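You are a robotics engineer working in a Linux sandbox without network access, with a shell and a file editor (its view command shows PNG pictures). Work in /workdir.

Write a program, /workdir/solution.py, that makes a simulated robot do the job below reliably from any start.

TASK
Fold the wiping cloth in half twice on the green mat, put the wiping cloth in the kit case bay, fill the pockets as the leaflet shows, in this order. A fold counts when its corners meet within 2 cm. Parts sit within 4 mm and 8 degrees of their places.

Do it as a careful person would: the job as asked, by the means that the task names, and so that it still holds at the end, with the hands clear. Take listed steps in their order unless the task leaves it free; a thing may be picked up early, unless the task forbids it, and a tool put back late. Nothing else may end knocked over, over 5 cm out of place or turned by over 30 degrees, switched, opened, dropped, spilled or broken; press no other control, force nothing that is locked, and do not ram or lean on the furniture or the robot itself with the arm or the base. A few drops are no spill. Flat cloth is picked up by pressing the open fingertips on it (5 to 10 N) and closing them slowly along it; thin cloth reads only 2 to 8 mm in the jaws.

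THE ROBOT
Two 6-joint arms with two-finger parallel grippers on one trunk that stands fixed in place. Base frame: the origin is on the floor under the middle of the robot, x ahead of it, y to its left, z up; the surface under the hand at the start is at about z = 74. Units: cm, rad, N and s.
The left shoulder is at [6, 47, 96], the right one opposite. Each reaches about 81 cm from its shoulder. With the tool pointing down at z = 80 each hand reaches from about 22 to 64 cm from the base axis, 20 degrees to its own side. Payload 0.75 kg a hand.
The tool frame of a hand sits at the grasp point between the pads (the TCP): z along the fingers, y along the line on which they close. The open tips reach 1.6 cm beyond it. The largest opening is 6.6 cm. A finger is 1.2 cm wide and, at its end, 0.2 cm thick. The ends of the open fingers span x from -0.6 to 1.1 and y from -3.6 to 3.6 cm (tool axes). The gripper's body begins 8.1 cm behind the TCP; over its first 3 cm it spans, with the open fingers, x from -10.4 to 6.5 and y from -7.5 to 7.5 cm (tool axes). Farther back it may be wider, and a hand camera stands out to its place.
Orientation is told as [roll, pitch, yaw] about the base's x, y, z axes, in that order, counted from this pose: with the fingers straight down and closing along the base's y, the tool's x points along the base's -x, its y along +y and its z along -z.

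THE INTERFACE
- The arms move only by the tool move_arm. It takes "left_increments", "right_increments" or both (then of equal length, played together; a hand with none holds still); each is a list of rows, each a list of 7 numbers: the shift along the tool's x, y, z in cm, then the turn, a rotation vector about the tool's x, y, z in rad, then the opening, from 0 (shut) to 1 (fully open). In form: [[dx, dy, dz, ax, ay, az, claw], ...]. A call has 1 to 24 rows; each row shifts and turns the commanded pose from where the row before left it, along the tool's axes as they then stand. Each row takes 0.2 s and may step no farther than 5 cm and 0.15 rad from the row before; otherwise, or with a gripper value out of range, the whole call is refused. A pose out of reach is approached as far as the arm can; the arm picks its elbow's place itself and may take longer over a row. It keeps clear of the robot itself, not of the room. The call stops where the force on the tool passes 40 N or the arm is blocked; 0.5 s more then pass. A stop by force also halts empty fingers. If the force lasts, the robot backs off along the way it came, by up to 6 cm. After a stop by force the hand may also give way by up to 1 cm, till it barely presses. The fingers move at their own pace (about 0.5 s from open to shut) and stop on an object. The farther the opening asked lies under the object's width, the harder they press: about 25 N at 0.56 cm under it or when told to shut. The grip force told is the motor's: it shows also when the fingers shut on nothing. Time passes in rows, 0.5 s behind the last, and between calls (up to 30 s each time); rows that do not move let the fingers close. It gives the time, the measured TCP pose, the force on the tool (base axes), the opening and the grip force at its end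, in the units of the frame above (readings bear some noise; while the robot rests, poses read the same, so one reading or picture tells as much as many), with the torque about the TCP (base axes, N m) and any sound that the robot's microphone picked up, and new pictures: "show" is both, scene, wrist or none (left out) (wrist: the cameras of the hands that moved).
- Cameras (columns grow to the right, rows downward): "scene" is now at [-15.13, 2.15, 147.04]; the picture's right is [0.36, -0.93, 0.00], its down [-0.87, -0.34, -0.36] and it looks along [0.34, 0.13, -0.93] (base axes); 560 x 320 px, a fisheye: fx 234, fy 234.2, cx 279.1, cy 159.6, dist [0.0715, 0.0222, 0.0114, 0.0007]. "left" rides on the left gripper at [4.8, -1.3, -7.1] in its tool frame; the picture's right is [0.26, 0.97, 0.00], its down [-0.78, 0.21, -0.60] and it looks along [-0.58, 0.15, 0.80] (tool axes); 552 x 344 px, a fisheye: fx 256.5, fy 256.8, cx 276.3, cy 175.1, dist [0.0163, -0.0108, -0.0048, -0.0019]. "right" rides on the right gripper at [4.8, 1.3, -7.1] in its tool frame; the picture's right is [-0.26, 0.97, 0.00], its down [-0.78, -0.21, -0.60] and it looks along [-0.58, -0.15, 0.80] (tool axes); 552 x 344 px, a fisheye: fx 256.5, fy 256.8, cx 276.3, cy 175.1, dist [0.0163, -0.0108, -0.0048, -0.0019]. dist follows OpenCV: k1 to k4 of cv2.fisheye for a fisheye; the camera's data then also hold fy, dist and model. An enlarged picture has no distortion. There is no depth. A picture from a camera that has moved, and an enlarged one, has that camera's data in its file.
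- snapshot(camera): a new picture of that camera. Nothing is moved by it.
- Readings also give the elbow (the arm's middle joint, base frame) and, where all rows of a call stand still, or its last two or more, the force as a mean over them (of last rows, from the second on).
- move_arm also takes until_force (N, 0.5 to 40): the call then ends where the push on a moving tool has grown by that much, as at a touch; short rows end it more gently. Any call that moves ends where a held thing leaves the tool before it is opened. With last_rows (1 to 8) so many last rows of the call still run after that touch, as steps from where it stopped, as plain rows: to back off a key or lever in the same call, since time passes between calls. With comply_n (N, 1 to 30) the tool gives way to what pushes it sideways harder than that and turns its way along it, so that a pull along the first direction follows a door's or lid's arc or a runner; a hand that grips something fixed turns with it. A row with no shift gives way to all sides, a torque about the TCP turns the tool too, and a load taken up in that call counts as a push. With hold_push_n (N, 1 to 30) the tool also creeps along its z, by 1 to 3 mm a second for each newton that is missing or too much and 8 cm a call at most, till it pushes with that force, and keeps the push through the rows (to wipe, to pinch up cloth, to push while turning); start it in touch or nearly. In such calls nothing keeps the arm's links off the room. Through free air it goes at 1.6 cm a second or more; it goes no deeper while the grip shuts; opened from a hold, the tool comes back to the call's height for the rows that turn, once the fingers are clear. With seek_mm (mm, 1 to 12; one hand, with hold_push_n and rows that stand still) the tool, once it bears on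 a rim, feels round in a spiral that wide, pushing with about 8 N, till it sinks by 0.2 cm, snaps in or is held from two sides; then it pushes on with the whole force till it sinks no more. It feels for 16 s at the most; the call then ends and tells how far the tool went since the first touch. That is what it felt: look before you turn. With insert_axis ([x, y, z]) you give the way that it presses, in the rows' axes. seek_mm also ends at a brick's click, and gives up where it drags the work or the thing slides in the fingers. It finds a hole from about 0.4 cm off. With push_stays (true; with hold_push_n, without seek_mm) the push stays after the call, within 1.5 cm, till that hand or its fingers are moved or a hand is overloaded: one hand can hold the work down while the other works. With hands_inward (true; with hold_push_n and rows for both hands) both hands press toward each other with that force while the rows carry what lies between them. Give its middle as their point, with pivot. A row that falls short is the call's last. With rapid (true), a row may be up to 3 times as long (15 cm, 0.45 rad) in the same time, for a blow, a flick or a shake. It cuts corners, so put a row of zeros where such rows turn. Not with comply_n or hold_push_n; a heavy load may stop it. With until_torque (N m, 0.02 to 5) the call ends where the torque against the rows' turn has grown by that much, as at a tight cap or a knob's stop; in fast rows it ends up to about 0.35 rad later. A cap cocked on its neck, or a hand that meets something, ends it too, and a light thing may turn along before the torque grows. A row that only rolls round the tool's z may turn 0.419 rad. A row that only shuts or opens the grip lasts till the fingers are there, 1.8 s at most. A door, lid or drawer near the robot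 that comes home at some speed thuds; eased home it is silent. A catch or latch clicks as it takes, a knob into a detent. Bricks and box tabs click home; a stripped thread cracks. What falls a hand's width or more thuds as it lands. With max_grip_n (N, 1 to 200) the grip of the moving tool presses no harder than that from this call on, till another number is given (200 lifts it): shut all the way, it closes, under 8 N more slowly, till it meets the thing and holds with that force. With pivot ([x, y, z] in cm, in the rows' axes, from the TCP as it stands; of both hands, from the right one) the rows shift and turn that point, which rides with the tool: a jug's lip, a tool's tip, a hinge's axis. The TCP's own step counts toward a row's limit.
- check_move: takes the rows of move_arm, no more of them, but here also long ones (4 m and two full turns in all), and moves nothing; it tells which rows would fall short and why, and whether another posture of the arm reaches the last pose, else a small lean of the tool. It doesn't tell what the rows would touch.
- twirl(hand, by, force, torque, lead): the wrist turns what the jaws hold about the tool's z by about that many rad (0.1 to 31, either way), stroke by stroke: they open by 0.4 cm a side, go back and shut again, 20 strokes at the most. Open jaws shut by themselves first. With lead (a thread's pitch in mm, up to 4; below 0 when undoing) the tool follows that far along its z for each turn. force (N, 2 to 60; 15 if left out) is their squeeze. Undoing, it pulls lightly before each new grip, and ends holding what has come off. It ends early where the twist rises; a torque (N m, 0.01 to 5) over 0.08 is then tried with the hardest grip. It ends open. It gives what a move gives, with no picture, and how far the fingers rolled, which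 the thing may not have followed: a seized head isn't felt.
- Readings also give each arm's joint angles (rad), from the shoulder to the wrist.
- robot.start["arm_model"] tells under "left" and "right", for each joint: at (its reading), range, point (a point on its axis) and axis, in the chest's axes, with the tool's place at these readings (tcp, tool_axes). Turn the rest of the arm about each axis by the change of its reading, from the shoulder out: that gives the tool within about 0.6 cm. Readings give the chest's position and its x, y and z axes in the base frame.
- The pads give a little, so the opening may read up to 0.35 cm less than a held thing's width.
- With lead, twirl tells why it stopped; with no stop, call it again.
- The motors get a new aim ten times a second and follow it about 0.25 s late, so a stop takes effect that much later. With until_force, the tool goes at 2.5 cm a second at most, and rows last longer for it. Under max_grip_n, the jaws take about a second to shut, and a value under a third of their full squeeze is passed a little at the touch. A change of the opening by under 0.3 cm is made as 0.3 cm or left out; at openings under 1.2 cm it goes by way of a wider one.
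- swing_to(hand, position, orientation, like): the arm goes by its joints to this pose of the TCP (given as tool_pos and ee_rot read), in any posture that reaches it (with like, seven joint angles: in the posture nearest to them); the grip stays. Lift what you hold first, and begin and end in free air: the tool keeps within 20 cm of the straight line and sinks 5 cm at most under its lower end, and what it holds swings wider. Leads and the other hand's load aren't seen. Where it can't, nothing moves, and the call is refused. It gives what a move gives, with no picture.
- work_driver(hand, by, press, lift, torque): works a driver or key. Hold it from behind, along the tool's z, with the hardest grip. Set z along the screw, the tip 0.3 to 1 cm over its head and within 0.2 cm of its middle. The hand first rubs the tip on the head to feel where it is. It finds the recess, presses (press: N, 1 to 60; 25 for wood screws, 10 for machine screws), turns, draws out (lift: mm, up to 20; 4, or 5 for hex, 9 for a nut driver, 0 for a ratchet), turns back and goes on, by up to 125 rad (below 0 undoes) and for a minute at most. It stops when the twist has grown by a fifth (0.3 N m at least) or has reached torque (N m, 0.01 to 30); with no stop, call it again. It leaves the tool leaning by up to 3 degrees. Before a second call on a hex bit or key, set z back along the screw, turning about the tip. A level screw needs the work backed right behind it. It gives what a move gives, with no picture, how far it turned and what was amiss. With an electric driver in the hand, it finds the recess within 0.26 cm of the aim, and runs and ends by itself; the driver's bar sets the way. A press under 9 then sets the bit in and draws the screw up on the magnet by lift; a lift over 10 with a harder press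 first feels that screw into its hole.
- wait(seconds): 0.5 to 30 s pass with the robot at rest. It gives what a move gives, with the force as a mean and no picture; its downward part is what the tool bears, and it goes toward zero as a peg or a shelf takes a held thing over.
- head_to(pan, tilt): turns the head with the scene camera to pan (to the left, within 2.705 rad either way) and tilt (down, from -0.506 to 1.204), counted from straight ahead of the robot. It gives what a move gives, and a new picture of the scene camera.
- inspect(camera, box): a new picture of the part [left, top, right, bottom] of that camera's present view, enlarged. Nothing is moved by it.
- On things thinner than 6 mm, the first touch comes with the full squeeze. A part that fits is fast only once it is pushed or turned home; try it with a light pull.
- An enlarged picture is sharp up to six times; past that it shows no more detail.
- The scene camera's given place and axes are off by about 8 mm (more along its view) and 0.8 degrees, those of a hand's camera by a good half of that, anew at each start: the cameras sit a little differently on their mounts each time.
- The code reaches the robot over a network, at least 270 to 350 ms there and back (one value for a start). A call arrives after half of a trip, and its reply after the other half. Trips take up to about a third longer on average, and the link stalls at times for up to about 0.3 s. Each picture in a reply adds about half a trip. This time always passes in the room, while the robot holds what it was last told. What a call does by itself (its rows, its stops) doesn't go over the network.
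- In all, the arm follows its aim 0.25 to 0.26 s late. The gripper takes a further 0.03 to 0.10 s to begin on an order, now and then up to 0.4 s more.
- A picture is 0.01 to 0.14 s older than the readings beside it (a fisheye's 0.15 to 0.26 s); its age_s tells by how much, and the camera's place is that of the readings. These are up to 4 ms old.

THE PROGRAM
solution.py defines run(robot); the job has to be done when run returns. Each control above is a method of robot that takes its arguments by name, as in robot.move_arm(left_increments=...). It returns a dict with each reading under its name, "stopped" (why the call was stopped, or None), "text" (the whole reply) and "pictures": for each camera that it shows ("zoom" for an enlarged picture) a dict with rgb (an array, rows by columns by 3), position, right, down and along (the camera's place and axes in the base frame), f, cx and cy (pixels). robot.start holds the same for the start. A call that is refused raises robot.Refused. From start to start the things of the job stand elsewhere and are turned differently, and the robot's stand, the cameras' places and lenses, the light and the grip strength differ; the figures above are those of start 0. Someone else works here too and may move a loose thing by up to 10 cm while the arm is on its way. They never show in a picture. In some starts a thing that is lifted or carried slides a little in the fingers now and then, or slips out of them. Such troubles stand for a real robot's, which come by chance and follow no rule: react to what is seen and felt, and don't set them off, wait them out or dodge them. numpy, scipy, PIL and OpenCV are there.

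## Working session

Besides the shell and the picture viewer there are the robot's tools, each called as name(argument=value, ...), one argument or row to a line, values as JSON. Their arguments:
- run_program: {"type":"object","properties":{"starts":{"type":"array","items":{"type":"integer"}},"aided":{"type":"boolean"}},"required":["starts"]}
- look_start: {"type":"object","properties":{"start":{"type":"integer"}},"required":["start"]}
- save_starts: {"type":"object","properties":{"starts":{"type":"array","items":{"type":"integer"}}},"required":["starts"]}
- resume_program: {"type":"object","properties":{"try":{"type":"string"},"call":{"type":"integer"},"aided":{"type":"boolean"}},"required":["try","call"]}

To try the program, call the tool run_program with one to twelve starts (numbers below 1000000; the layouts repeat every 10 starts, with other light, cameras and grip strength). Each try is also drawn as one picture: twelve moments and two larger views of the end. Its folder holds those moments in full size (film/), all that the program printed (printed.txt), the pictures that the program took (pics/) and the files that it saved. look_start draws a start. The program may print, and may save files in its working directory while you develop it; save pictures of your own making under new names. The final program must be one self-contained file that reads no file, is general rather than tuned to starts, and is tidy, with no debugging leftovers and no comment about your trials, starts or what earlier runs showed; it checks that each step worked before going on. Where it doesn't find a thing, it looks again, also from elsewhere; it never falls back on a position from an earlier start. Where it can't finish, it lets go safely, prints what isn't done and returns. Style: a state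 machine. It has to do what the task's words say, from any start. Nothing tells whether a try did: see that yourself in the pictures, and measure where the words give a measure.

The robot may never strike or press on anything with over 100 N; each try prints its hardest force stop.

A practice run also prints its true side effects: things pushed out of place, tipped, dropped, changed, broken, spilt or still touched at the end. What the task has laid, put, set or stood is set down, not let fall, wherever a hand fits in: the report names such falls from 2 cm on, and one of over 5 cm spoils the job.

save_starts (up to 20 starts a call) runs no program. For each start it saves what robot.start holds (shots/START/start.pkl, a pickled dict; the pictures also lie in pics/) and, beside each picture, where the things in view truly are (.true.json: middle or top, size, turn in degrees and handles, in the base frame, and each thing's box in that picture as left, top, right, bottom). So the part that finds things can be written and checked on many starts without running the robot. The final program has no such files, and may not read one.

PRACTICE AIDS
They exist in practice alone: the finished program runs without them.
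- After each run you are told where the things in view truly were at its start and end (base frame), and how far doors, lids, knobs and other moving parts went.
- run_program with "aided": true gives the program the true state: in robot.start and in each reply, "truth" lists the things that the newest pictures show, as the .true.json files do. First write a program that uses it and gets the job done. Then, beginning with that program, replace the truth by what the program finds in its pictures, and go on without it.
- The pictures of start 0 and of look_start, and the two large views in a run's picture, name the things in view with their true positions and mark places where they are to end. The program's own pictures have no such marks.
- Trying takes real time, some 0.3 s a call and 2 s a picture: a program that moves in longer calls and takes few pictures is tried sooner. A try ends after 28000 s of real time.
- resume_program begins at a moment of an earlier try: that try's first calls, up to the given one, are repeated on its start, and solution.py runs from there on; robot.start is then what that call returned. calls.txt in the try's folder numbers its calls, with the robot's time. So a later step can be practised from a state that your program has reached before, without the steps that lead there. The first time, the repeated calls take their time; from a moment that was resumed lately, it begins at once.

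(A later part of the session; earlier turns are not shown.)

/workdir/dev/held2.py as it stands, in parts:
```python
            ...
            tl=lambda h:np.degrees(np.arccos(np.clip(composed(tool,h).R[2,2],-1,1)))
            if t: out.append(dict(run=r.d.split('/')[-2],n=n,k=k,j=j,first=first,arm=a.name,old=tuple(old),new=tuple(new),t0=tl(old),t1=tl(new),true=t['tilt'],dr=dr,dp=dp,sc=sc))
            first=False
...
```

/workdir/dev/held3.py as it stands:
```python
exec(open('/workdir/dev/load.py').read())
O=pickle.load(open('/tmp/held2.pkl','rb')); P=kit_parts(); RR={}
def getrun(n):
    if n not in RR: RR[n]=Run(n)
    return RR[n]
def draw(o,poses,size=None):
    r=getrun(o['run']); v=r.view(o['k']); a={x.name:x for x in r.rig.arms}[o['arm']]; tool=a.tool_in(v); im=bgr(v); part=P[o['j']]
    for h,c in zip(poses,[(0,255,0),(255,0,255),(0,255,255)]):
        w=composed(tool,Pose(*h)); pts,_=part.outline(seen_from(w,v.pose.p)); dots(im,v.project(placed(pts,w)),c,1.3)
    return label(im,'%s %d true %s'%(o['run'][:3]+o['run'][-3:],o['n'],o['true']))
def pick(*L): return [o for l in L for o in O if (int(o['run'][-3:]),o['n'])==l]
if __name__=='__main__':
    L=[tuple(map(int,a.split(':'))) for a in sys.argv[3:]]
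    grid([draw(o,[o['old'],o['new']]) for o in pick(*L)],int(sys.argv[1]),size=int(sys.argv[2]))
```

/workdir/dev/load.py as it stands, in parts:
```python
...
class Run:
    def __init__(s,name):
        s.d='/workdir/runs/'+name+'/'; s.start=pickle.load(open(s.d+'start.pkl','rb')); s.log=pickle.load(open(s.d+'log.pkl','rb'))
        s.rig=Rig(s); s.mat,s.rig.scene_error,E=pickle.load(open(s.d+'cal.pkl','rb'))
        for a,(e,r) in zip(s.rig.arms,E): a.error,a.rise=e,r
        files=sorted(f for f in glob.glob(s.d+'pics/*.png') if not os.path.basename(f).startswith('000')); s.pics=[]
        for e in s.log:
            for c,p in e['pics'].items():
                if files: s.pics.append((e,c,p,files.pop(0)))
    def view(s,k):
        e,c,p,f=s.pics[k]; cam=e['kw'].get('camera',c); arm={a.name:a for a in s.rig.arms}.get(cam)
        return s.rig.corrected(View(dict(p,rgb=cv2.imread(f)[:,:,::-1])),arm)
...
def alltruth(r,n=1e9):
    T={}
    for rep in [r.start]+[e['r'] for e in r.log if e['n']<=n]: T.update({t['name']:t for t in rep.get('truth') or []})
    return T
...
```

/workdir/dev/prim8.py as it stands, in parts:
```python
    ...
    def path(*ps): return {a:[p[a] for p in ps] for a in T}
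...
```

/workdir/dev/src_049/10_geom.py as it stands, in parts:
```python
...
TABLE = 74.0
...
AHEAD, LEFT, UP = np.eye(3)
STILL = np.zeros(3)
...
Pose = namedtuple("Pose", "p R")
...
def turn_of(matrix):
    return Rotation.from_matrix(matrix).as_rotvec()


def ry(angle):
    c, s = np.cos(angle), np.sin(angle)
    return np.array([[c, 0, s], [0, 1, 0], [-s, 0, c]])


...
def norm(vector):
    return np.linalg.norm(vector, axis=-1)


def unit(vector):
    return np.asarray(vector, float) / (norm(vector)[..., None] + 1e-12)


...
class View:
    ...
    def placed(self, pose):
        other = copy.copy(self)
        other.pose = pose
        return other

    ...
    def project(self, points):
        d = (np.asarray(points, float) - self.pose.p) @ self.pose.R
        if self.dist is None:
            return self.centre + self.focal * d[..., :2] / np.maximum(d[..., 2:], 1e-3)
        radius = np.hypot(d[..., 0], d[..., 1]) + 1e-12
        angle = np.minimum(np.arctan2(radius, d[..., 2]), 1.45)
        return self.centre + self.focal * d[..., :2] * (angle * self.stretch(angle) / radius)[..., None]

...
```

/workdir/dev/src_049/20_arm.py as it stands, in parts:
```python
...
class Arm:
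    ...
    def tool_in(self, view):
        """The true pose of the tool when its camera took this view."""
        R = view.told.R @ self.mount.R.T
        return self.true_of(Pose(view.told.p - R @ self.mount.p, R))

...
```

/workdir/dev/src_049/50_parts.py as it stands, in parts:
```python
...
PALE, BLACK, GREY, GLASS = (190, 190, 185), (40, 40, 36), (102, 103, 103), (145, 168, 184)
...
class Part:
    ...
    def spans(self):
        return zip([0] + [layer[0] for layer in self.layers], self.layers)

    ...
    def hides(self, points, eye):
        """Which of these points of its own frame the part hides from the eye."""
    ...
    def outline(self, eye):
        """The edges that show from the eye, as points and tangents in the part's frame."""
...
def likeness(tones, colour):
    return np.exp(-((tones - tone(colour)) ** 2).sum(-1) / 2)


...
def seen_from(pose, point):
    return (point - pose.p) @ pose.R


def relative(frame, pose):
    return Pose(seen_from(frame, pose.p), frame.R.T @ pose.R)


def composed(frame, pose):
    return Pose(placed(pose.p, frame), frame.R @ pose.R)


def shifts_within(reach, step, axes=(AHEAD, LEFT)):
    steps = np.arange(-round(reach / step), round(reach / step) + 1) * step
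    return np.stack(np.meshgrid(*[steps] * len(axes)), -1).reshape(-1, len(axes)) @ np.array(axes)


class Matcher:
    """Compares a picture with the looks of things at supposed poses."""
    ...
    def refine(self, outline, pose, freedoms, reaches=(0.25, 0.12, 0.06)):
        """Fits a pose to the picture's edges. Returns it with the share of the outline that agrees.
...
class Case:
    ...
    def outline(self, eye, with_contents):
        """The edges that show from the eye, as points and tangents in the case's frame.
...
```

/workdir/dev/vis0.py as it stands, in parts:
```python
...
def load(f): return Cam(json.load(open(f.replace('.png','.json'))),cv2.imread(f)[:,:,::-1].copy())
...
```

View /workdir/view/a.png

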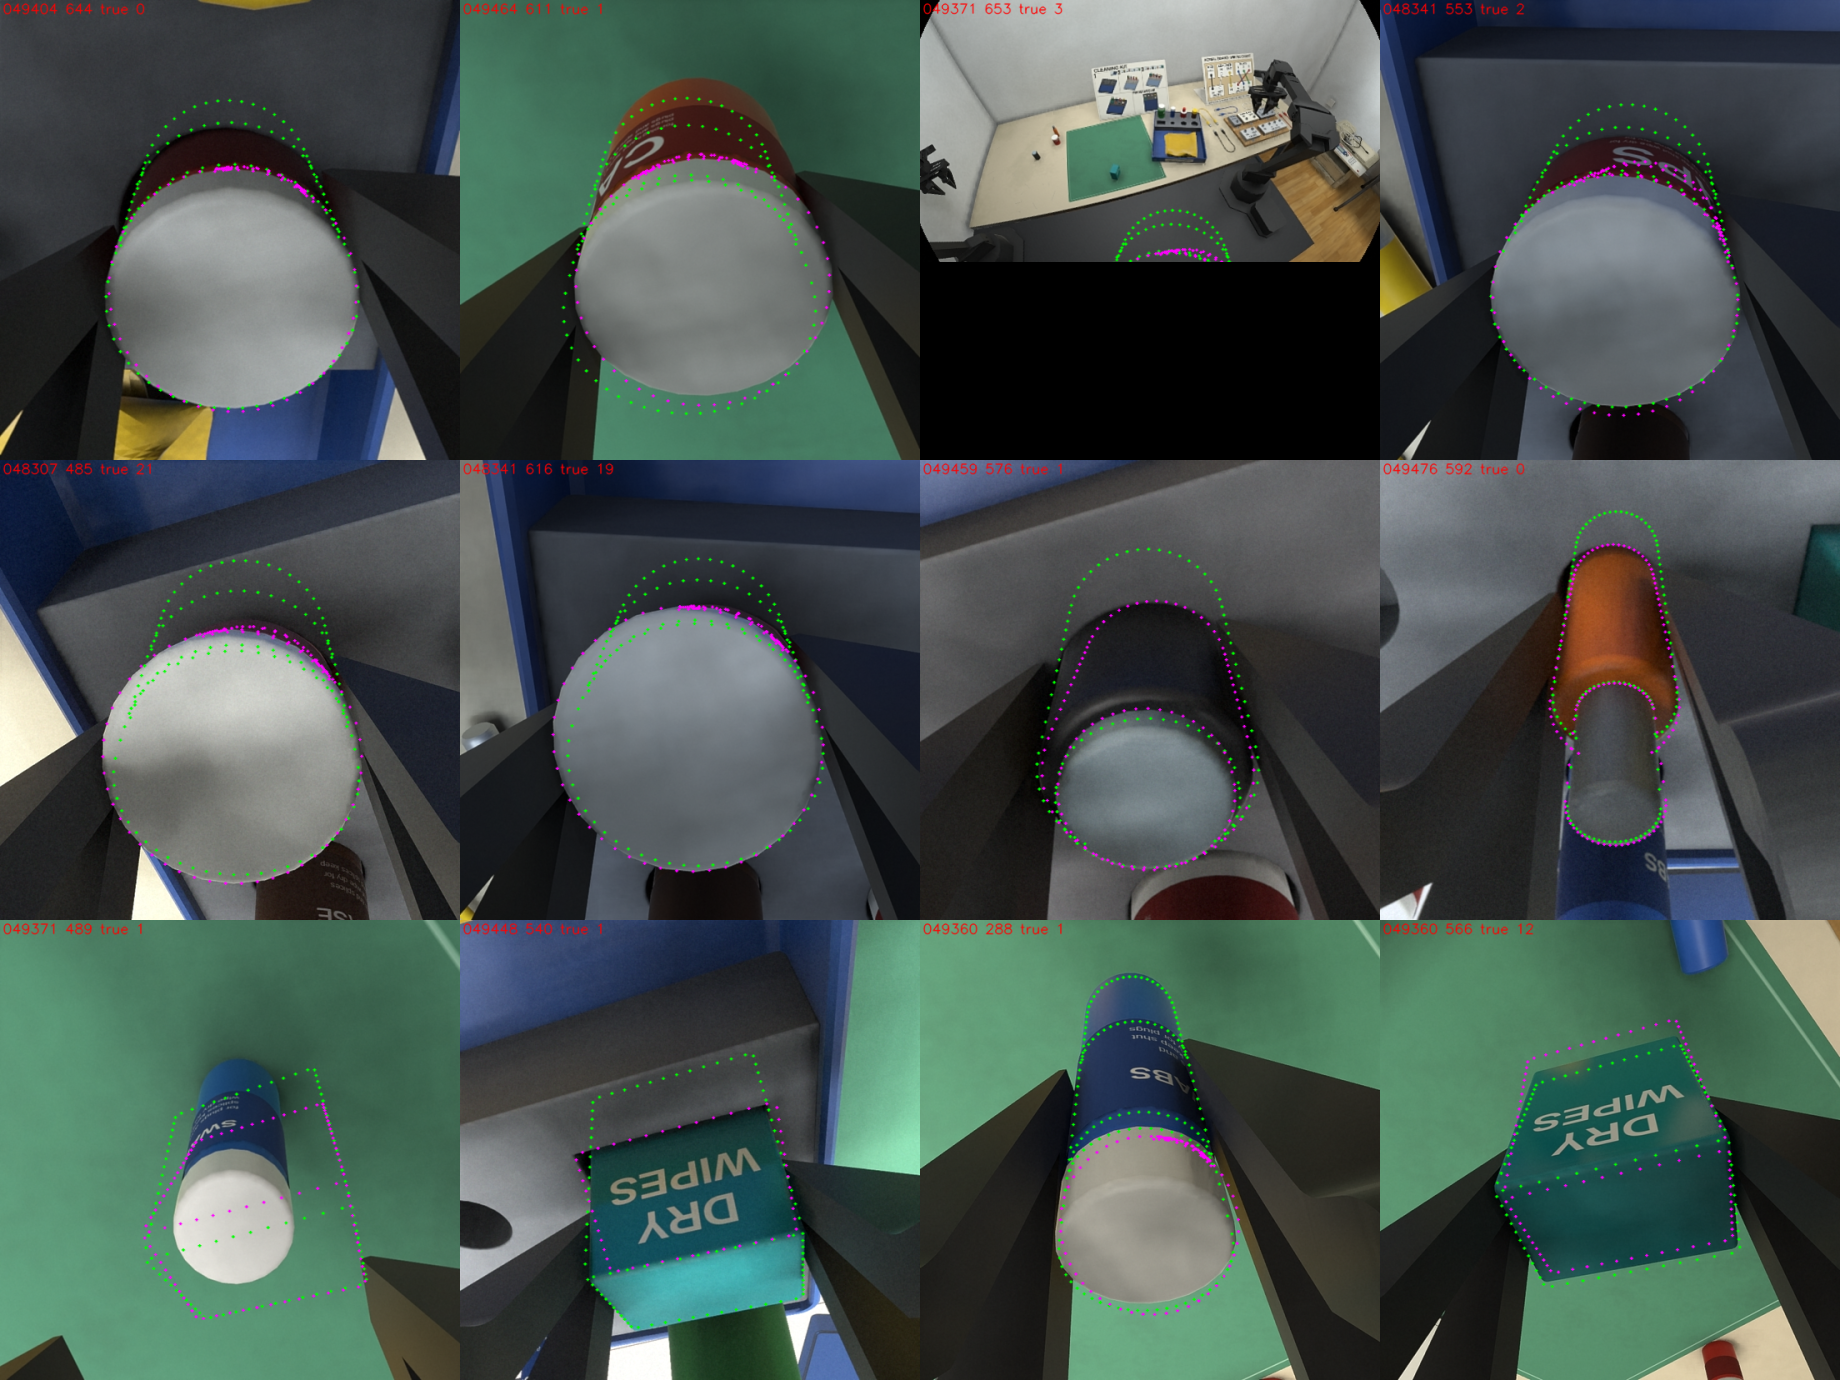

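```bash
cd /workdir; sed -i "s|files=sorted(f for f in glob.glob(s.d+'pics/\*.png') if not os.path.basename(f).startswith('000'))|files=sorted((f for f in glob.glob(s.d+'pics/*.png') if not os.path.basename(f).startswith('000')),key=lambda f:int(os.path.basename(f).split('_')[0]))|" dev/load.py; ls runs/049_start371/pics | grep png | sort -n | awk 'NR%60==0' | tr '\n' ' '; echo; python3 - <<'E'
exec(open('/workdir/dev/load.py').read())
r=Run('049_start371'); print(len(r.pics), sum(len(e['pics']) for e in r.log), len(glob.glob(r.d+'pics/*.png')))
print([ (p[0]['n'],p[1],os.path.basename(p[3])) for p in r.pics[:400:40]])
T=alltruth(r,640); print(T['dust cap pot']); print(T['wipes box'])
E
grep -n -B12 -A22 '^## 566 held4' runs/049_start360/log.txt | cut -c1-170
```

```text
209_zoom.png 445_zoom.png 675_zoom.png 928_zoom.png 1193_scene.png 
312 312 315
[(2, 'scene', '002_scene.png'), (124, 'zoom', '149_zoom.png'), (265, 'zoom', '302_zoom.png'), (418, 'zoom', '462_zoom.png'), (567, 'zoom', '615_zoom.png'), (744, 'zoom', '796_zoom.png'), (891, 'zoom', '946_zoom.png'), (1057, 'zoom', '1114_zoom.png')]
{'name': 'dust cap pot', 'centre': [33.8, -0.3, 76.5], 'size': [3.6, 3.6, 5.0], 'yaw': -104.0, 'tilt': 0, 'foot_top_z': [74.0, 79.0]}
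{'name': 'wipes box', 'centre': [55.5, -29.8, 78.1], 'size': [4.4, 2.8, 5.8], 'yaw': -111.0, 'tilt': 0, 'foot_top_z': [75.2, 81.0]}
277-## 557 held4
278-   held [0.9  0.91] [-0.06  0.03  4.96] [-0.04  0.02 -0.02] [-0.34 -1.1  -0.54]
279-## 557 pocket4 0.99 [ 0.   -0.01 -0.02] miss [0.04 0.01 0.61]
280-   centre 0.45 [ 0.27  0.07 -0.  ] 0.66
281-   centre 0.35 [ 0.33  0.09 -0.  ] 0.55
282-   centre 0.25 [ 0.06 -0.05 -0.  ] 0.22
283-   centre 0.15 [ 0.08 -0.03 -0.  ] 0.21
284-   centre -0.8 [ 0.55 -0.01 -0.  ] 0.04
285-   push 3 {} [ 0.03 -0.07 -0.  ] 0.04 [3.3 0.3 3.2]
286-   !! 564 move_arm stopped in row 4 (right hand): it sank and bears again, or is held from two sides; the commanded pose is now the measured one []
287-   push 6 {'seek_mm': 4} [-0.16  0.48 -0.  ] -0.86 [-1.7 -0.4 -0.9]
288-   push 5 {} [-0.02  0.53 -0.  ] -0.89 [-2.5 -0.3  6.3]
289:## 566 held4
290-   held [0.79 0.97] [ 0.66 -0.    5.32] [ 0.73 -0.03  0.36] [ 0.5  10.24  0.62]
291-   in [-0.76  0.56 -0.  ] -1.24
292-   push 5 {} [ 0.26  0.15 -0.  ] -2.52 [-1.9 -0.8  7.3]
293-## 570 held4
294-   held [0.08 0.12 0.27] [-4.42  0.11  2.07] [-5.08  0.11 -3.25] [  1.87 -40.65  -3.04]
295-   in [ 4.66 -0.2  -0.  ] 1.6
296-## 573 pocket4 0.61 [-0.88 -0.1   0.  ] miss [ 4.72 -0.44  3.88]
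297-## 576 held4
298-   held [0.27 0.46 0.66] [-4.38  0.11  2.84] [0.04 0.   0.77] [ -1.18 -14.19  -1.03]
299-## 576 pocket4 0.09 [-0.12  0.22  0.1 ] miss [-0.16  0.46  1.77]
300-   centre 0.9 [ 0.03  0.03 -0.  ] 0.83
301-   centre 0.6 [-0.01  0.03 -0.  ] 0.73
302-## 580 held4
303-   held [0.69 0.76 0.75] [-3.2   0.04  3.7 ] [ 1.18 -0.08  0.86] [-2.03  2.69  2.29]
304-## 580 pocket4 0.08 [ 0.25  0.17 -0.06] miss [-1.73  0.01  1.05]
305-   centre 0.45 [-0.09  0.25 -0.  ] 0.51
306-   centre 0.35 [ 0.03 -0.07 -0.  ] 0.32
307-   centre 0.25 [ 0.07 -0.07 -0.  ] 0.31
308-   centre 0.15 [ 0.11 -0.07 -0.  ] 0.2
309-   centre -0.8 [ 0.1  -0.06 -0.  ] -0.62
310-   push 5 {} [ 0.12 -0.01 -0.  ] -0.63 [-3.  -2.9  7. ]
311-## 587 held4
```

```bash
cd /workdir; python3 - <<'E'
s=open('dev/held2.py').read()
s=s.replace("first=first,","first=first,sunk=L[i+2].startswith('   in '),pocket='pocket' in L[i+2],")
open('dev/held2.py','w').write(s)
E
python3 dev/held2.py >/dev/null; python3 dev/held3.py 4 460 360:566 360:570 360:576 360:288 360:292 371:489 371:653 371:830 371:961 371:989 304:307 300:346
```

```text
(no output)
```

View /workdir/view/a.png

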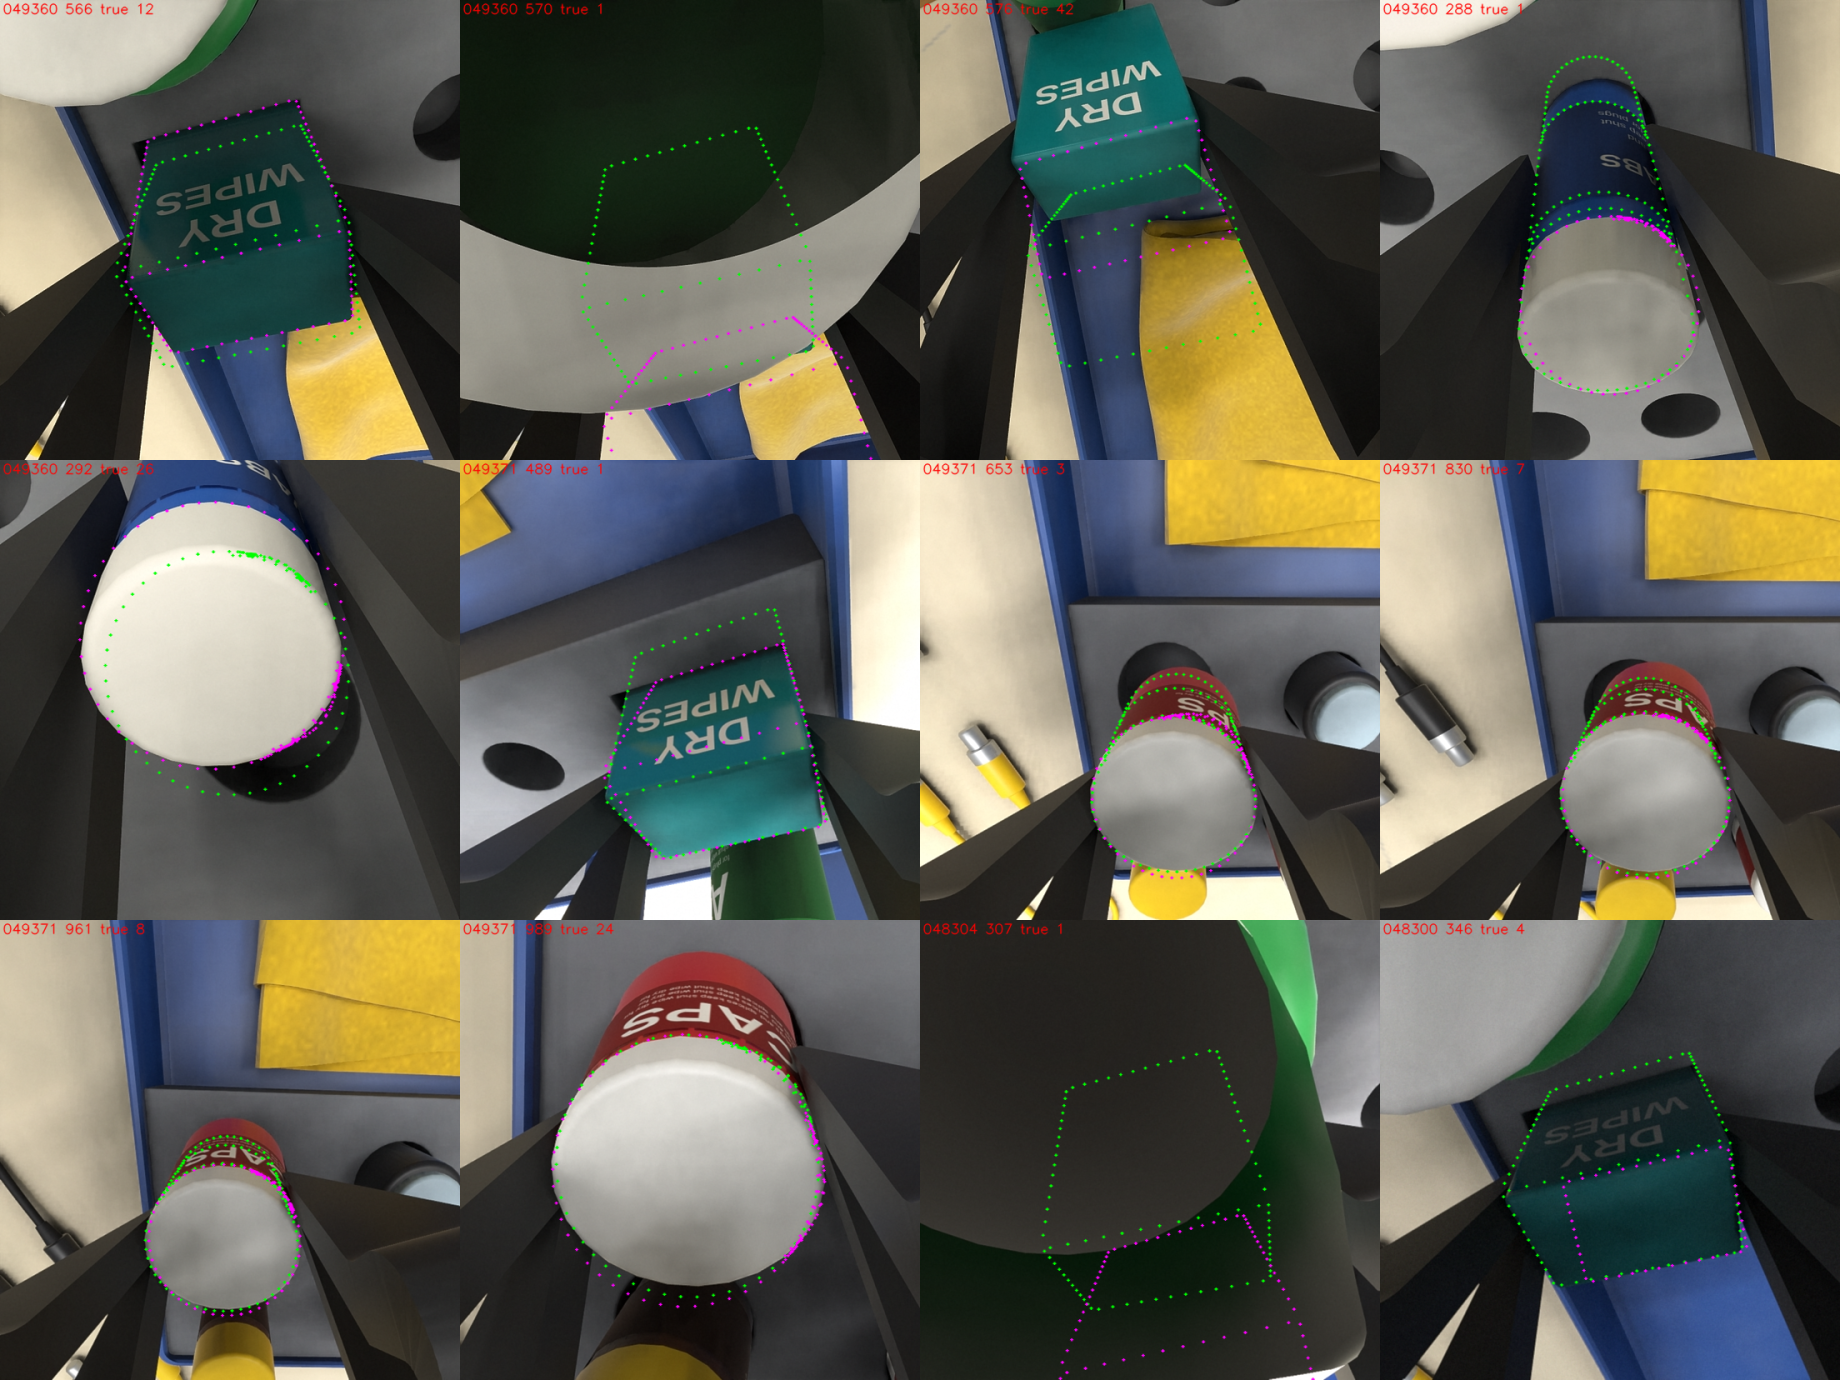

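```bash
cd /workdir; cat > dev/held4.py <<'E'
exec(open('/workdir/dev/held3.py').read().split("if __name__")[0])
import time
from multiprocessing import Pool
E0,L0,LAM=0.3,0.3,1.0
def surface2(part,eye):
    points, colours, weights = [], [], []
    for low, (top, radius, _, colour) in part.spans():
        ring, normals = part.section[::3] * radius, part.normals[::3]
        count=int((top-low)/0.7)+1; heights = low+(np.arange(count)+.5)*(top-low)/count
        faces = [(ring + UP * z, normals, (top-low)/count * norm(ring[1] - ring[0])) for z in heights]
        if top == part.height:
            faces += [(ring * share + UP * top, UP, share * norm(ring[1]) * 0.4 * norm(ring[1] - ring[0])) for share in (0.4, 0.8)]
        for face, normal, area in faces:
            points.append(face); colours.append(np.tile(colour, (len(face), 1)))
            weights.append(area * np.clip((unit(eye - face) * normal).sum(1) - 0.25, 0, 1) * (0.4 if colour is PALE else 1))
    points, colours, weights = map(np.concatenate, (points, colours, weights))
    shown = (weights > 0) & ~part.hides(points, eye)
    return points[shown], colours[shown], weights[shown]
def above(part,pose,eye,floor):
    p,t=part.outline(seen_from(pose,eye)); k=placed(p,pose)[:,2]>floor
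    return p[k],t[k]
def edge_each(m,points,tangents,shifts):
    normals = m.normals(points, tangents)
    slopes, inside = m.pick(m.slopes, points + shifts[:, None])
    across = norm((slopes * normals[:, None]).sum(-1))
    along = norm((slopes * (normals[:, ::-1] * [1, -1])[:, None]).sum(-1))
    rise = np.maximum(across - 1.5 * along, 0)
    return np.where(inside, rise / (rise + 1.0), 0.3)
def terms(m,part,pose,shifts,floor):
    eye=m.view.pose.p
    points,colours,w=surface2(part,seen_from(pose,eye)); W=placed(points,pose); w=w*(W[:,2]>floor)*(8/norm(W-eye))**2
    tones,inside=m.pick(m.tones,W+shifts[:,None]); like=np.where(inside,likeness(tones,colours),.3)
    p,t=above(part,pose,eye,floor); W=placed(p,pose); px=m.view.project(W)/m.scale
    l=1/np.exp(-(norm(px[:,None]-px)/.3)**2).sum(1)
    e=edge_each(m,W,t@pose.R.T,shifts)
    return like@w,w.sum(),e@l,l.sum()
def load(o):
    r=getrun(o['run']); v=r.view(o['k']); a={x.name:x for x in r.rig.arms}[o['arm']]; return v,a.tool_in(v),P[o['j']]
def tiltof(w): return np.degrees(np.arccos(np.clip(w.R[2,2],-1,1)))
def cands(o):
    v,tool,part=load(o); held=Pose(*o['old']); floor=TABLE+3.65 if o['sunk'] else 0
    m,c=Matcher(v,tool.p,.04),Matcher(v,tool.p,.1); out=[]
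    def fitted(start):
        pose,ag=m.refine(lambda now:above(part,now,v.pose.p,floor),start,np.diag([.3,.3,.3,.05,.05,.05]),(.4,.25,.12,.06))
        h=relative(tool,pose)
        out.append(dict(h=tuple(h),ag=ag,T=[float(np.ravel(x)[0]) for x in terms(m,part,pose,STILL[None],floor)],tilt=tiltof(pose),dr=np.degrees(turn_of(h.R@held.R.T)),
             dp=placed(UP*(part.hold+1),h)-placed(UP*(part.hold+1),held)))
    fitted(composed(tool,held)); S=shifts_within(1.5,.15,tool.R.T[::2])
    for a in np.linspace(-.6,.6,9):
        pose=composed(Pose(tool.p,tool.R@ry(a)),held); C,A,E,L=terms(c,part,pose,S,floor); s=(C-.3*A)+(E-.3*L)
        fitted(Pose(pose.p+S[s.argmax()],pose.R))
    return out
if __name__=='__main__':
    rng=np.random.default_rng(0)
    sel=[o for o in O if norm(o['dr'])>7 or abs(o['t1']-o['true'])>6 and rng.random()<.5 or rng.random()<.13]
    t=time.time(); print(len(sel))
    with Pool(2) as p: R=p.map(cands,sel,10)
    pickle.dump(list(zip(sel,R)),open('/tmp/held4.pkl','wb')); print(time.time()-t)
E
OMP_NUM_THREADS=1 python3 dev/held4.py
```

```text
255
62.463486671447754
```

```bash
cd /workdir; cat > /tmp/a.py <<'E'
import pickle,numpy as np
np.set_printoptions(precision=1,suppress=True,linewidth=200)
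D=pickle.load(open('/tmp/held4.pkl','rb'))
def sc(c,l0,e0,lam): C,A,E,L=c['T']; return lam*(C-l0*A)+(E-e0*L)
for l0,e0,lam in [(.3,.3,1),(.3,.3,.5),(.3,.3,2),(.4,.4,1),(.2,.2,1),(.3,.4,1),(.4,.3,1),(.3,.5,1),(.3,.4,.5),(.2,.4,1)]:
    row=[]
    for m in (0,1,2,4):
        e=[]
        for o,R in D:
            s=np.array([sc(c,l0,e0,lam) for c in R]); s[0]+=m; e.append(abs(R[s.argmax()]['tilt']-o['true']))
        e=np.array(e); row.append('%d/%d'%((e>5).sum(),(e>10).sum()))
    print(l0,e0,lam,row)
print('old',sum(abs(o['t1']-o['true'])>5 for o,R in D),'local',sum(abs(R[0]['tilt']-o['true'])>5 for o,R in D),'oracle',sum(min(abs(c['tilt']-o['true']) for c in R)>5 for o,R in D))
for o,R in D:
    s=np.array([sc(c,.3,.3,1) for c in R]); s[0]+=1; b=R[s.argmax()]
    if abs(b['tilt']-o['true'])>5: print(o['run'][-3:],o['n'],o['j'],'S' if o['sunk'] else ' ','true',o['true'],'old %.0f local %.0f (%.1f) best %.0f (%.1f)'%(o['t0'],R[0]['tilt'],s[0]-1,b['tilt'],s.max()),b['dr'],b['dp'],np.array(b['T']),'%.2f'%b['ag'])
E
python3 /tmp/a.py
```

```text
0.3 0.3 1 ['25/8', '20/8', '22/10', '20/12']
0.3 0.3 0.5 ['25/8', '21/8', '22/10', '20/12']
0.3 0.3 2 ['25/8', '23/9', '21/10', '20/14']
0.4 0.4 1 ['25/8', '21/10', '21/10', '20/14']
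0.2 0.2 1 ['26/8', '22/8', '19/8', '20/12']
0.3 0.4 1 ['25/8', '21/10', '22/10', '20/14']
0.4 0.3 1 ['25/8', '21/8', '21/9', '20/12']
0.3 0.5 1 ['29/11', '23/12', '21/12', '24/18']
0.3 0.4 0.5 ['25/8', '21/10', '22/10', '20/14']
0.2 0.4 1 ['25/8', '22/10', '22/10', '20/14']
old 80 local 64 oracle 5
300 131 1 S true 2 old 2 local 3 (10.7) best 9 (12.0) [-3.3  7.5 -1.1] [ 0.2  0.1 -0.2] [ 2.6  3.2 19.8 31.4] 0.83
301 135 1 S true 1 old 1 local 1 (9.7) best 8 (12.0) [-2.9  6.4  0.1] [ 0.2  0.1 -0.1] [ 2.1  3.  20.2 31.2] 0.78
304 307 4 S true 1 old 1 local 2 (-8.3) best 36 (-6.5) [  0.3 -35.4   1.3] [-0.2  0.  -1.9] [ 0.5 12.   8.5 39.4] 0.14
304 310 4   true 7 old 0 local 5 (-8.4) best 26 (3.8) [ 2.6 25.3 10.7] [-0.1  0.1  2.7] [ 5.6  8.6 11.9 37.1] 0.33
307 485 7 S true 21 old 3 local 13 (9.1) best 35 (11.7) [  3.7 -33.    1. ] [ 0.2  0.  -0.2] [ 2.4  2.7 16.7 22. ] 0.88
336 130 1 S true 0 old 1 local 1 (10.9) best 8 (12.0) [-2.9  6.5 -0.2] [ 0.2  0.1 -0.1] [ 2.4  2.8 19.  28.4] 0.86
338 214 3 S true 1 old 1 local 7 (14.1) best 7 (15.1) [-1.2  6.5 -0.8] [ 0.  0. -0.] [ 4.6  5.8 19.8 28.5] 0.78
341 616 7 S true 19 old 3 local 11 (10.1) best 33 (11.5) [  2.2 -30.2   1. ] [ 0.2 -0.  -0.2] [ 2.2  3.  16.9 22. ] 0.77
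343 132 1 S true 1 old 0 local 1 (9.0) best 7 (11.7) [-2.1  6.2  0.4] [ 0.2  0.1 -0.1] [ 2.8  3.3 19.1 30.6] 0.79
360 288 1 S true 1 old 0 local 1 (9.5) best 9 (10.8) [-2.6  7.9  0.3] [ 0.2  0.1 -0.1] [ 2.2  3.3 19.1 31.7] 0.83
360 298 1   true 12 old 52 local 52 (7.8) best 52 (8.8) [-0.1  0.1  0.1] [ 0. -0.  0.] [ 1.6  2.2 12.6 19.4] 0.76
360 570 4 S true 1 old 1 local 2 (-8.7) best 25 (-2.7) [  1.1 -24.2  -3.5] [-0.3  0.1 -0.4] [ 0.1  8.7  8.7 29.8] 0.19
360 576 4   true 42 old 1 local 8 (-6.9) best 16 (5.4) [-7.4 14.4 -2.4] [ 1.2 -0.   2.1] [ 4.7  8.  13.7 35.5] 0.57
371 993 7 S true 37 old 0 local 1 (9.5) best 30 (12.4) [ 2.6 29.6  0.6] [ 0.1 -0.1  0.3] [ 2.2  2.2 18.6 25.8] 0.54
371 999 7   true 36 old 2 local 2 (8.0) best 28 (11.0) [ 1.9 30.3  1.1] [ 0.  -0.1  0.3] [ 2.1  2.2 17.3 25.9] 0.56
371 1003 7   true 38 old 0 local 0 (8.6) best 31 (12.6) [ 1.8 30.4  0.9] [ 0.1 -0.   0.2] [ 2.2  2.2 19.1 26.5] 0.60
371 1016 7 S true 37 old 1 local 1 (9.7) best 29 (12.2) [ 2.3 29.5  1.4] [ 0.1 -0.   0.2] [ 2.1  2.3 18.5 26. ] 0.55
371 1029 7   true 1 old 39 local 41 (6.0) best 8 (10.1) [ 1.4 31.3  1.4] [ 0.1 -0.   0.2] [ 2.1  2.2 16.7 26.6] 0.68
371 1036 7   true 1 old 40 local 39 (6.1) best 12 (7.5) [-0.3 27.2  0.5] [-0.  -0.1  0.2] [ 2.2  2.4 13.2 23.9] 0.67
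448 485 3 S true 0 old 0 local 6 (13.6) best 6 (14.6) [-0.8  5.8 -0.7] [ 0.1  0.  -0. ] [ 3.2  4.2 20.1 28.3] 0.83
```

```bash
cd /workdir; grep -n -E 'TROUBLE|found|sight1|noplan|STATE|done' runs/049_start360/log.txt | sed -n '8,200p' | cut -c1-130 | awk 'NR<22 || NR>62'; echo; grep -n -E 'TROUBLE|found|sight[14]|noplan|DROP' runs/049_start448/log.txt | cut -c1-130
```

```text
41:STATE assess_cloth 131 
44:STATE turn_packet 133 
45:STATE assess_cloth 142 
48:STATE stow_cloth 144 
56:STATE check_bay 175 
59:STATE choose_part 178 
60:STATE stage_part 180 air duster can
68:STATE seat_part 201 air duster can
90:## 232 done0 [33.7, -33.3, 80.0] 0 [75.2, 84.8] case [46.6, -25.3, 76.0] 86.0
91:STATE choose_part 233 air duster can
92:STATE stage_part 235 swab tube
93:## 237 sight1 0.73 0.89 [ 0.06  0.27 -0.02]
94:## 239 sight1 0.72 0.79 [-0.05 -0.03  0.1 ]
101:STATE seat_part 256 swab tube
102:## 261 sight1 0.82 0.84 [-0.17 -0.08  0.13]
103:## 263 sight1 0.78 0.78 [0.01 0.02 0.05]
131:TROUBLE seat_part the pocket of the swab tube is not in view
136:TROUBLE recover the swab tube does not come down on the mat
142:TROUBLE recover the swab tube does not come down on the mat
149:TROUBLE recover the swab tube does not come down on the mat
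150:STATE choose_part 317 swab tube
336:TROUBLE seat_part the swab tube is not where it was seen
337:STATE choose_part 629 swab tube
338:   found swab tube lying 0.56 [ 60.04 -23.41  75.2 ]
339:   noplan swab tube [ 60.04 -23.41  75.2 ]
340:STATE stage_part 635 ferrule cleaner
349:STATE seat_part 656 ferrule cleaner
376:## 691 done5 [36.4, -26.7, 79.2] 0 [75.2, 83.2] case [43.7, -25.4, 76.0] 78.0
377:STATE choose_part 692 ferrule cleaner
378:   found swab tube standing 0.4 [ 51.62 -37.55  74.  ]
379:STATE seat_part 698 swab tube
380:## 701 sight1 0.28 0.2 [-0.27 -0.66  0.4 ]
381:TROUBLE seat_part the swab tube is not where it was seen
382:STATE choose_part 706 swab tube
383:   found swab tube standing 0.4 [ 51.64 -37.56  74.  ]
384:STATE seat_part 712 swab tube
385:## 715 sight1 0.26 0.29 [-0.11 -0.84  0.63]
386:TROUBLE seat_part the swab tube is not where it was seen
387:STATE choose_part 720 swab tube
388:   found swab tube lying 0.55 [ 62.51 -17.01  75.2 ]
389:   noplan swab tube [ 62.51 -17.01  75.2 ]
390:STATE stage_part 726 eye loupe
399:STATE seat_part 748 eye loupe
428:## 784 done6 [38.9, -21.4, 77.7] 0 [75.2, 80.3] case [44.9, -26.1, 76.0] 77.0
429:STATE choose_part 785 eye loupe
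430:   found dust cap pot standing 0.65 [51.14 33.4  74.  ]
431:   found swab tube standing 0.49 [ 61.15 -18.52  74.  ]
432:STATE seat_part 789 swab tube
433:## 794 sight1 0.36 0.15 [-1.94  0.15  0.31]
434:TROUBLE seat_part the swab tube is not where it was seen
435:STATE choose_part 800 swab tube
436:   found dust cap pot standing 0.66 [51.14 33.41 74.  ]
437:   found swab tube standing 0.49 [ 60.79 -18.44  74.  ]
438:STATE seat_part 804 swab tube
439:## 809 sight1 0.35 0.15 [-1.66  0.09  0.17]
440:TROUBLE seat_part the swab tube is not where it was seen
441:STATE choose_part 815 swab tube
442:   found dust cap pot standing 0.65 [51.15 33.41 74.  ]
443:   found swab tube standing 0.4 [ 56.44 -39.57  74.  ]
444:STATE seat_part 821 swab tube
445:## 824 sight1 0.38 0.18 [ 1.43 -1.11 -0.16]
446:TROUBLE seat_part the swab tube is not where it was seen
447:STATE choose_part 829 swab tube
448:   found dust cap pot standing 0.66 [51.14 33.41 74.  ]
449:   found swab tube standing 0.4 [ 56.43 -39.56  74.  ]
450:STATE seat_part 835 swab tube
451:## 838 sight1 0.39 0.14 [ 1.37 -1.09 -0.03]
452:TROUBLE seat_part the swab tube is not where it was seen
453:STATE choose_part 843 swab tube
454:   found dust cap pot standing 0.66 [51.14 33.41 74.  ]
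455:   found swab tube lying 0.58 [ 62.31 -24.27  75.2 ]
456:   noplan swab tube [ 62.31 -24.27  75.2 ]
457:STATE stage_part 849 dust cap pot
460:TROUBLE stage_part the dust cap pot is not where it was seen
461:STATE choose_part 858 dust cap pot
462:   found dust cap pot standing 0.67 [55.24 25.72 74.  ]
463:   found swab tube lying 0.58 [ 62.32 -24.25  75.2 ]
464:   noplan swab tube [ 62.32 -24.25  75.2 ]
465:STATE stage_part 864 dust cap pot
474:STATE seat_part 886 dust cap pot
498:## 920 done7 [40.2, -15.4, 77.7] 0 [75.2, 80.2] case [44.9, -26.1, 76.0] 77.0
499:STATE choose_part 921 dust cap pot
500:   found swab tube lying 0.58 [ 62.31 -24.27  75.2 ]
501:   noplan swab tube [ 62.31 -24.27  75.2 ]
502:STATE choose_part 927 dust cap pot
503:   found swab tube lying 0.58 [ 62.33 -24.23  75.2 ]
504:   noplan swab tube [ 62.33 -24.23  75.2 ]
505:STATE choose_part 933 dust cap pot
506:   found swab tube lying 0.58 [ 62.33 -24.24  75.2 ]
507:   noplan swab tube [ 62.33 -24.24  75.2 ]
508:STATE choose_part 939 dust cap pot
509:   found swab tube lying 0.57 [ 62.3  -24.25  75.2 ]
510:   noplan swab tube [ 62.3  -24.25  75.2 ]
511:STATE choose_part 945 dust cap pot
512:   found swab tube lying 0.57 [ 62.31 -24.26  75.2 ]
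513:   noplan swab tube [ 62.31 -24.26  75.2 ]

95:## 240 sight1 0.76 0.81 [-0.52 -0.16  0.13]
96:## 242 sight1 0.7 0.81 [0.01 0.01 0.01]
98:DROP (1, 'left', 10) [36.93  3.48 79.5 ]
99:TROUBLE stage_part the swab tube slipped from the fingers
101:   found swab tube standing 0.4 [ 49.32 -21.72  74.  ]
103:## 265 sight1 0.32 0.16 [-1.63 -0.92 -0.  ]
104:TROUBLE seat_part the swab tube is not where it was seen
106:   found swab tube standing 0.41 [ 49.3  -21.73  74.  ]
108:## 281 sight1 0.32 0.1 [-1.67 -0.99 -0.1 ]
109:TROUBLE seat_part the swab tube is not where it was seen
111:   found swab tube lying 0.55 [38.88  1.65 75.2 ]
113:## 296 sight1 0.56 0.56 [-0.03  0.21  0.21]
114:## 298 sight1 0.7 0.71 [-0.02 -0.   -0.01]
123:## 319 sight1 0.58 0.66 [-0.48  0.3   0.1 ]
124:## 321 sight1 0.55 0.66 [0.08 0.05 0.1 ]
132:## 344 sight1 0.78 0.78 [ 0.06 -0.04  0.09]
133:## 346 sight1 0.74 0.71 [-0.03  0.04 -0.01]
229:## 494 sight4 0.85 0.75 [-0.32 -0.1  -0.07]
230:## 496 sight4 0.8 0.82 [0.03 0.03 0.05]
232:DROP (4, 'left', 9) [35.71  9.39 77.96]
233:TROUBLE stage_part the wipes box slipped from the fingers
235:   found wipes box standing 0.62 [37.01  9.56 74.  ]
237:## 516 sight4 0.63 0.91 [ 0.09  0.15 -0.13]
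238:## 518 sight4 0.59 0.92 [-0.02 -0.01  0.09]
300:   found eye loupe standing 0.75 [36.71 39.38 74.  ]
301:   found dust cap pot standing 0.65 [30.29 27.61 74.  ]
338:   found dust cap pot standing 0.65 [30.28 27.6  74.  ]
```

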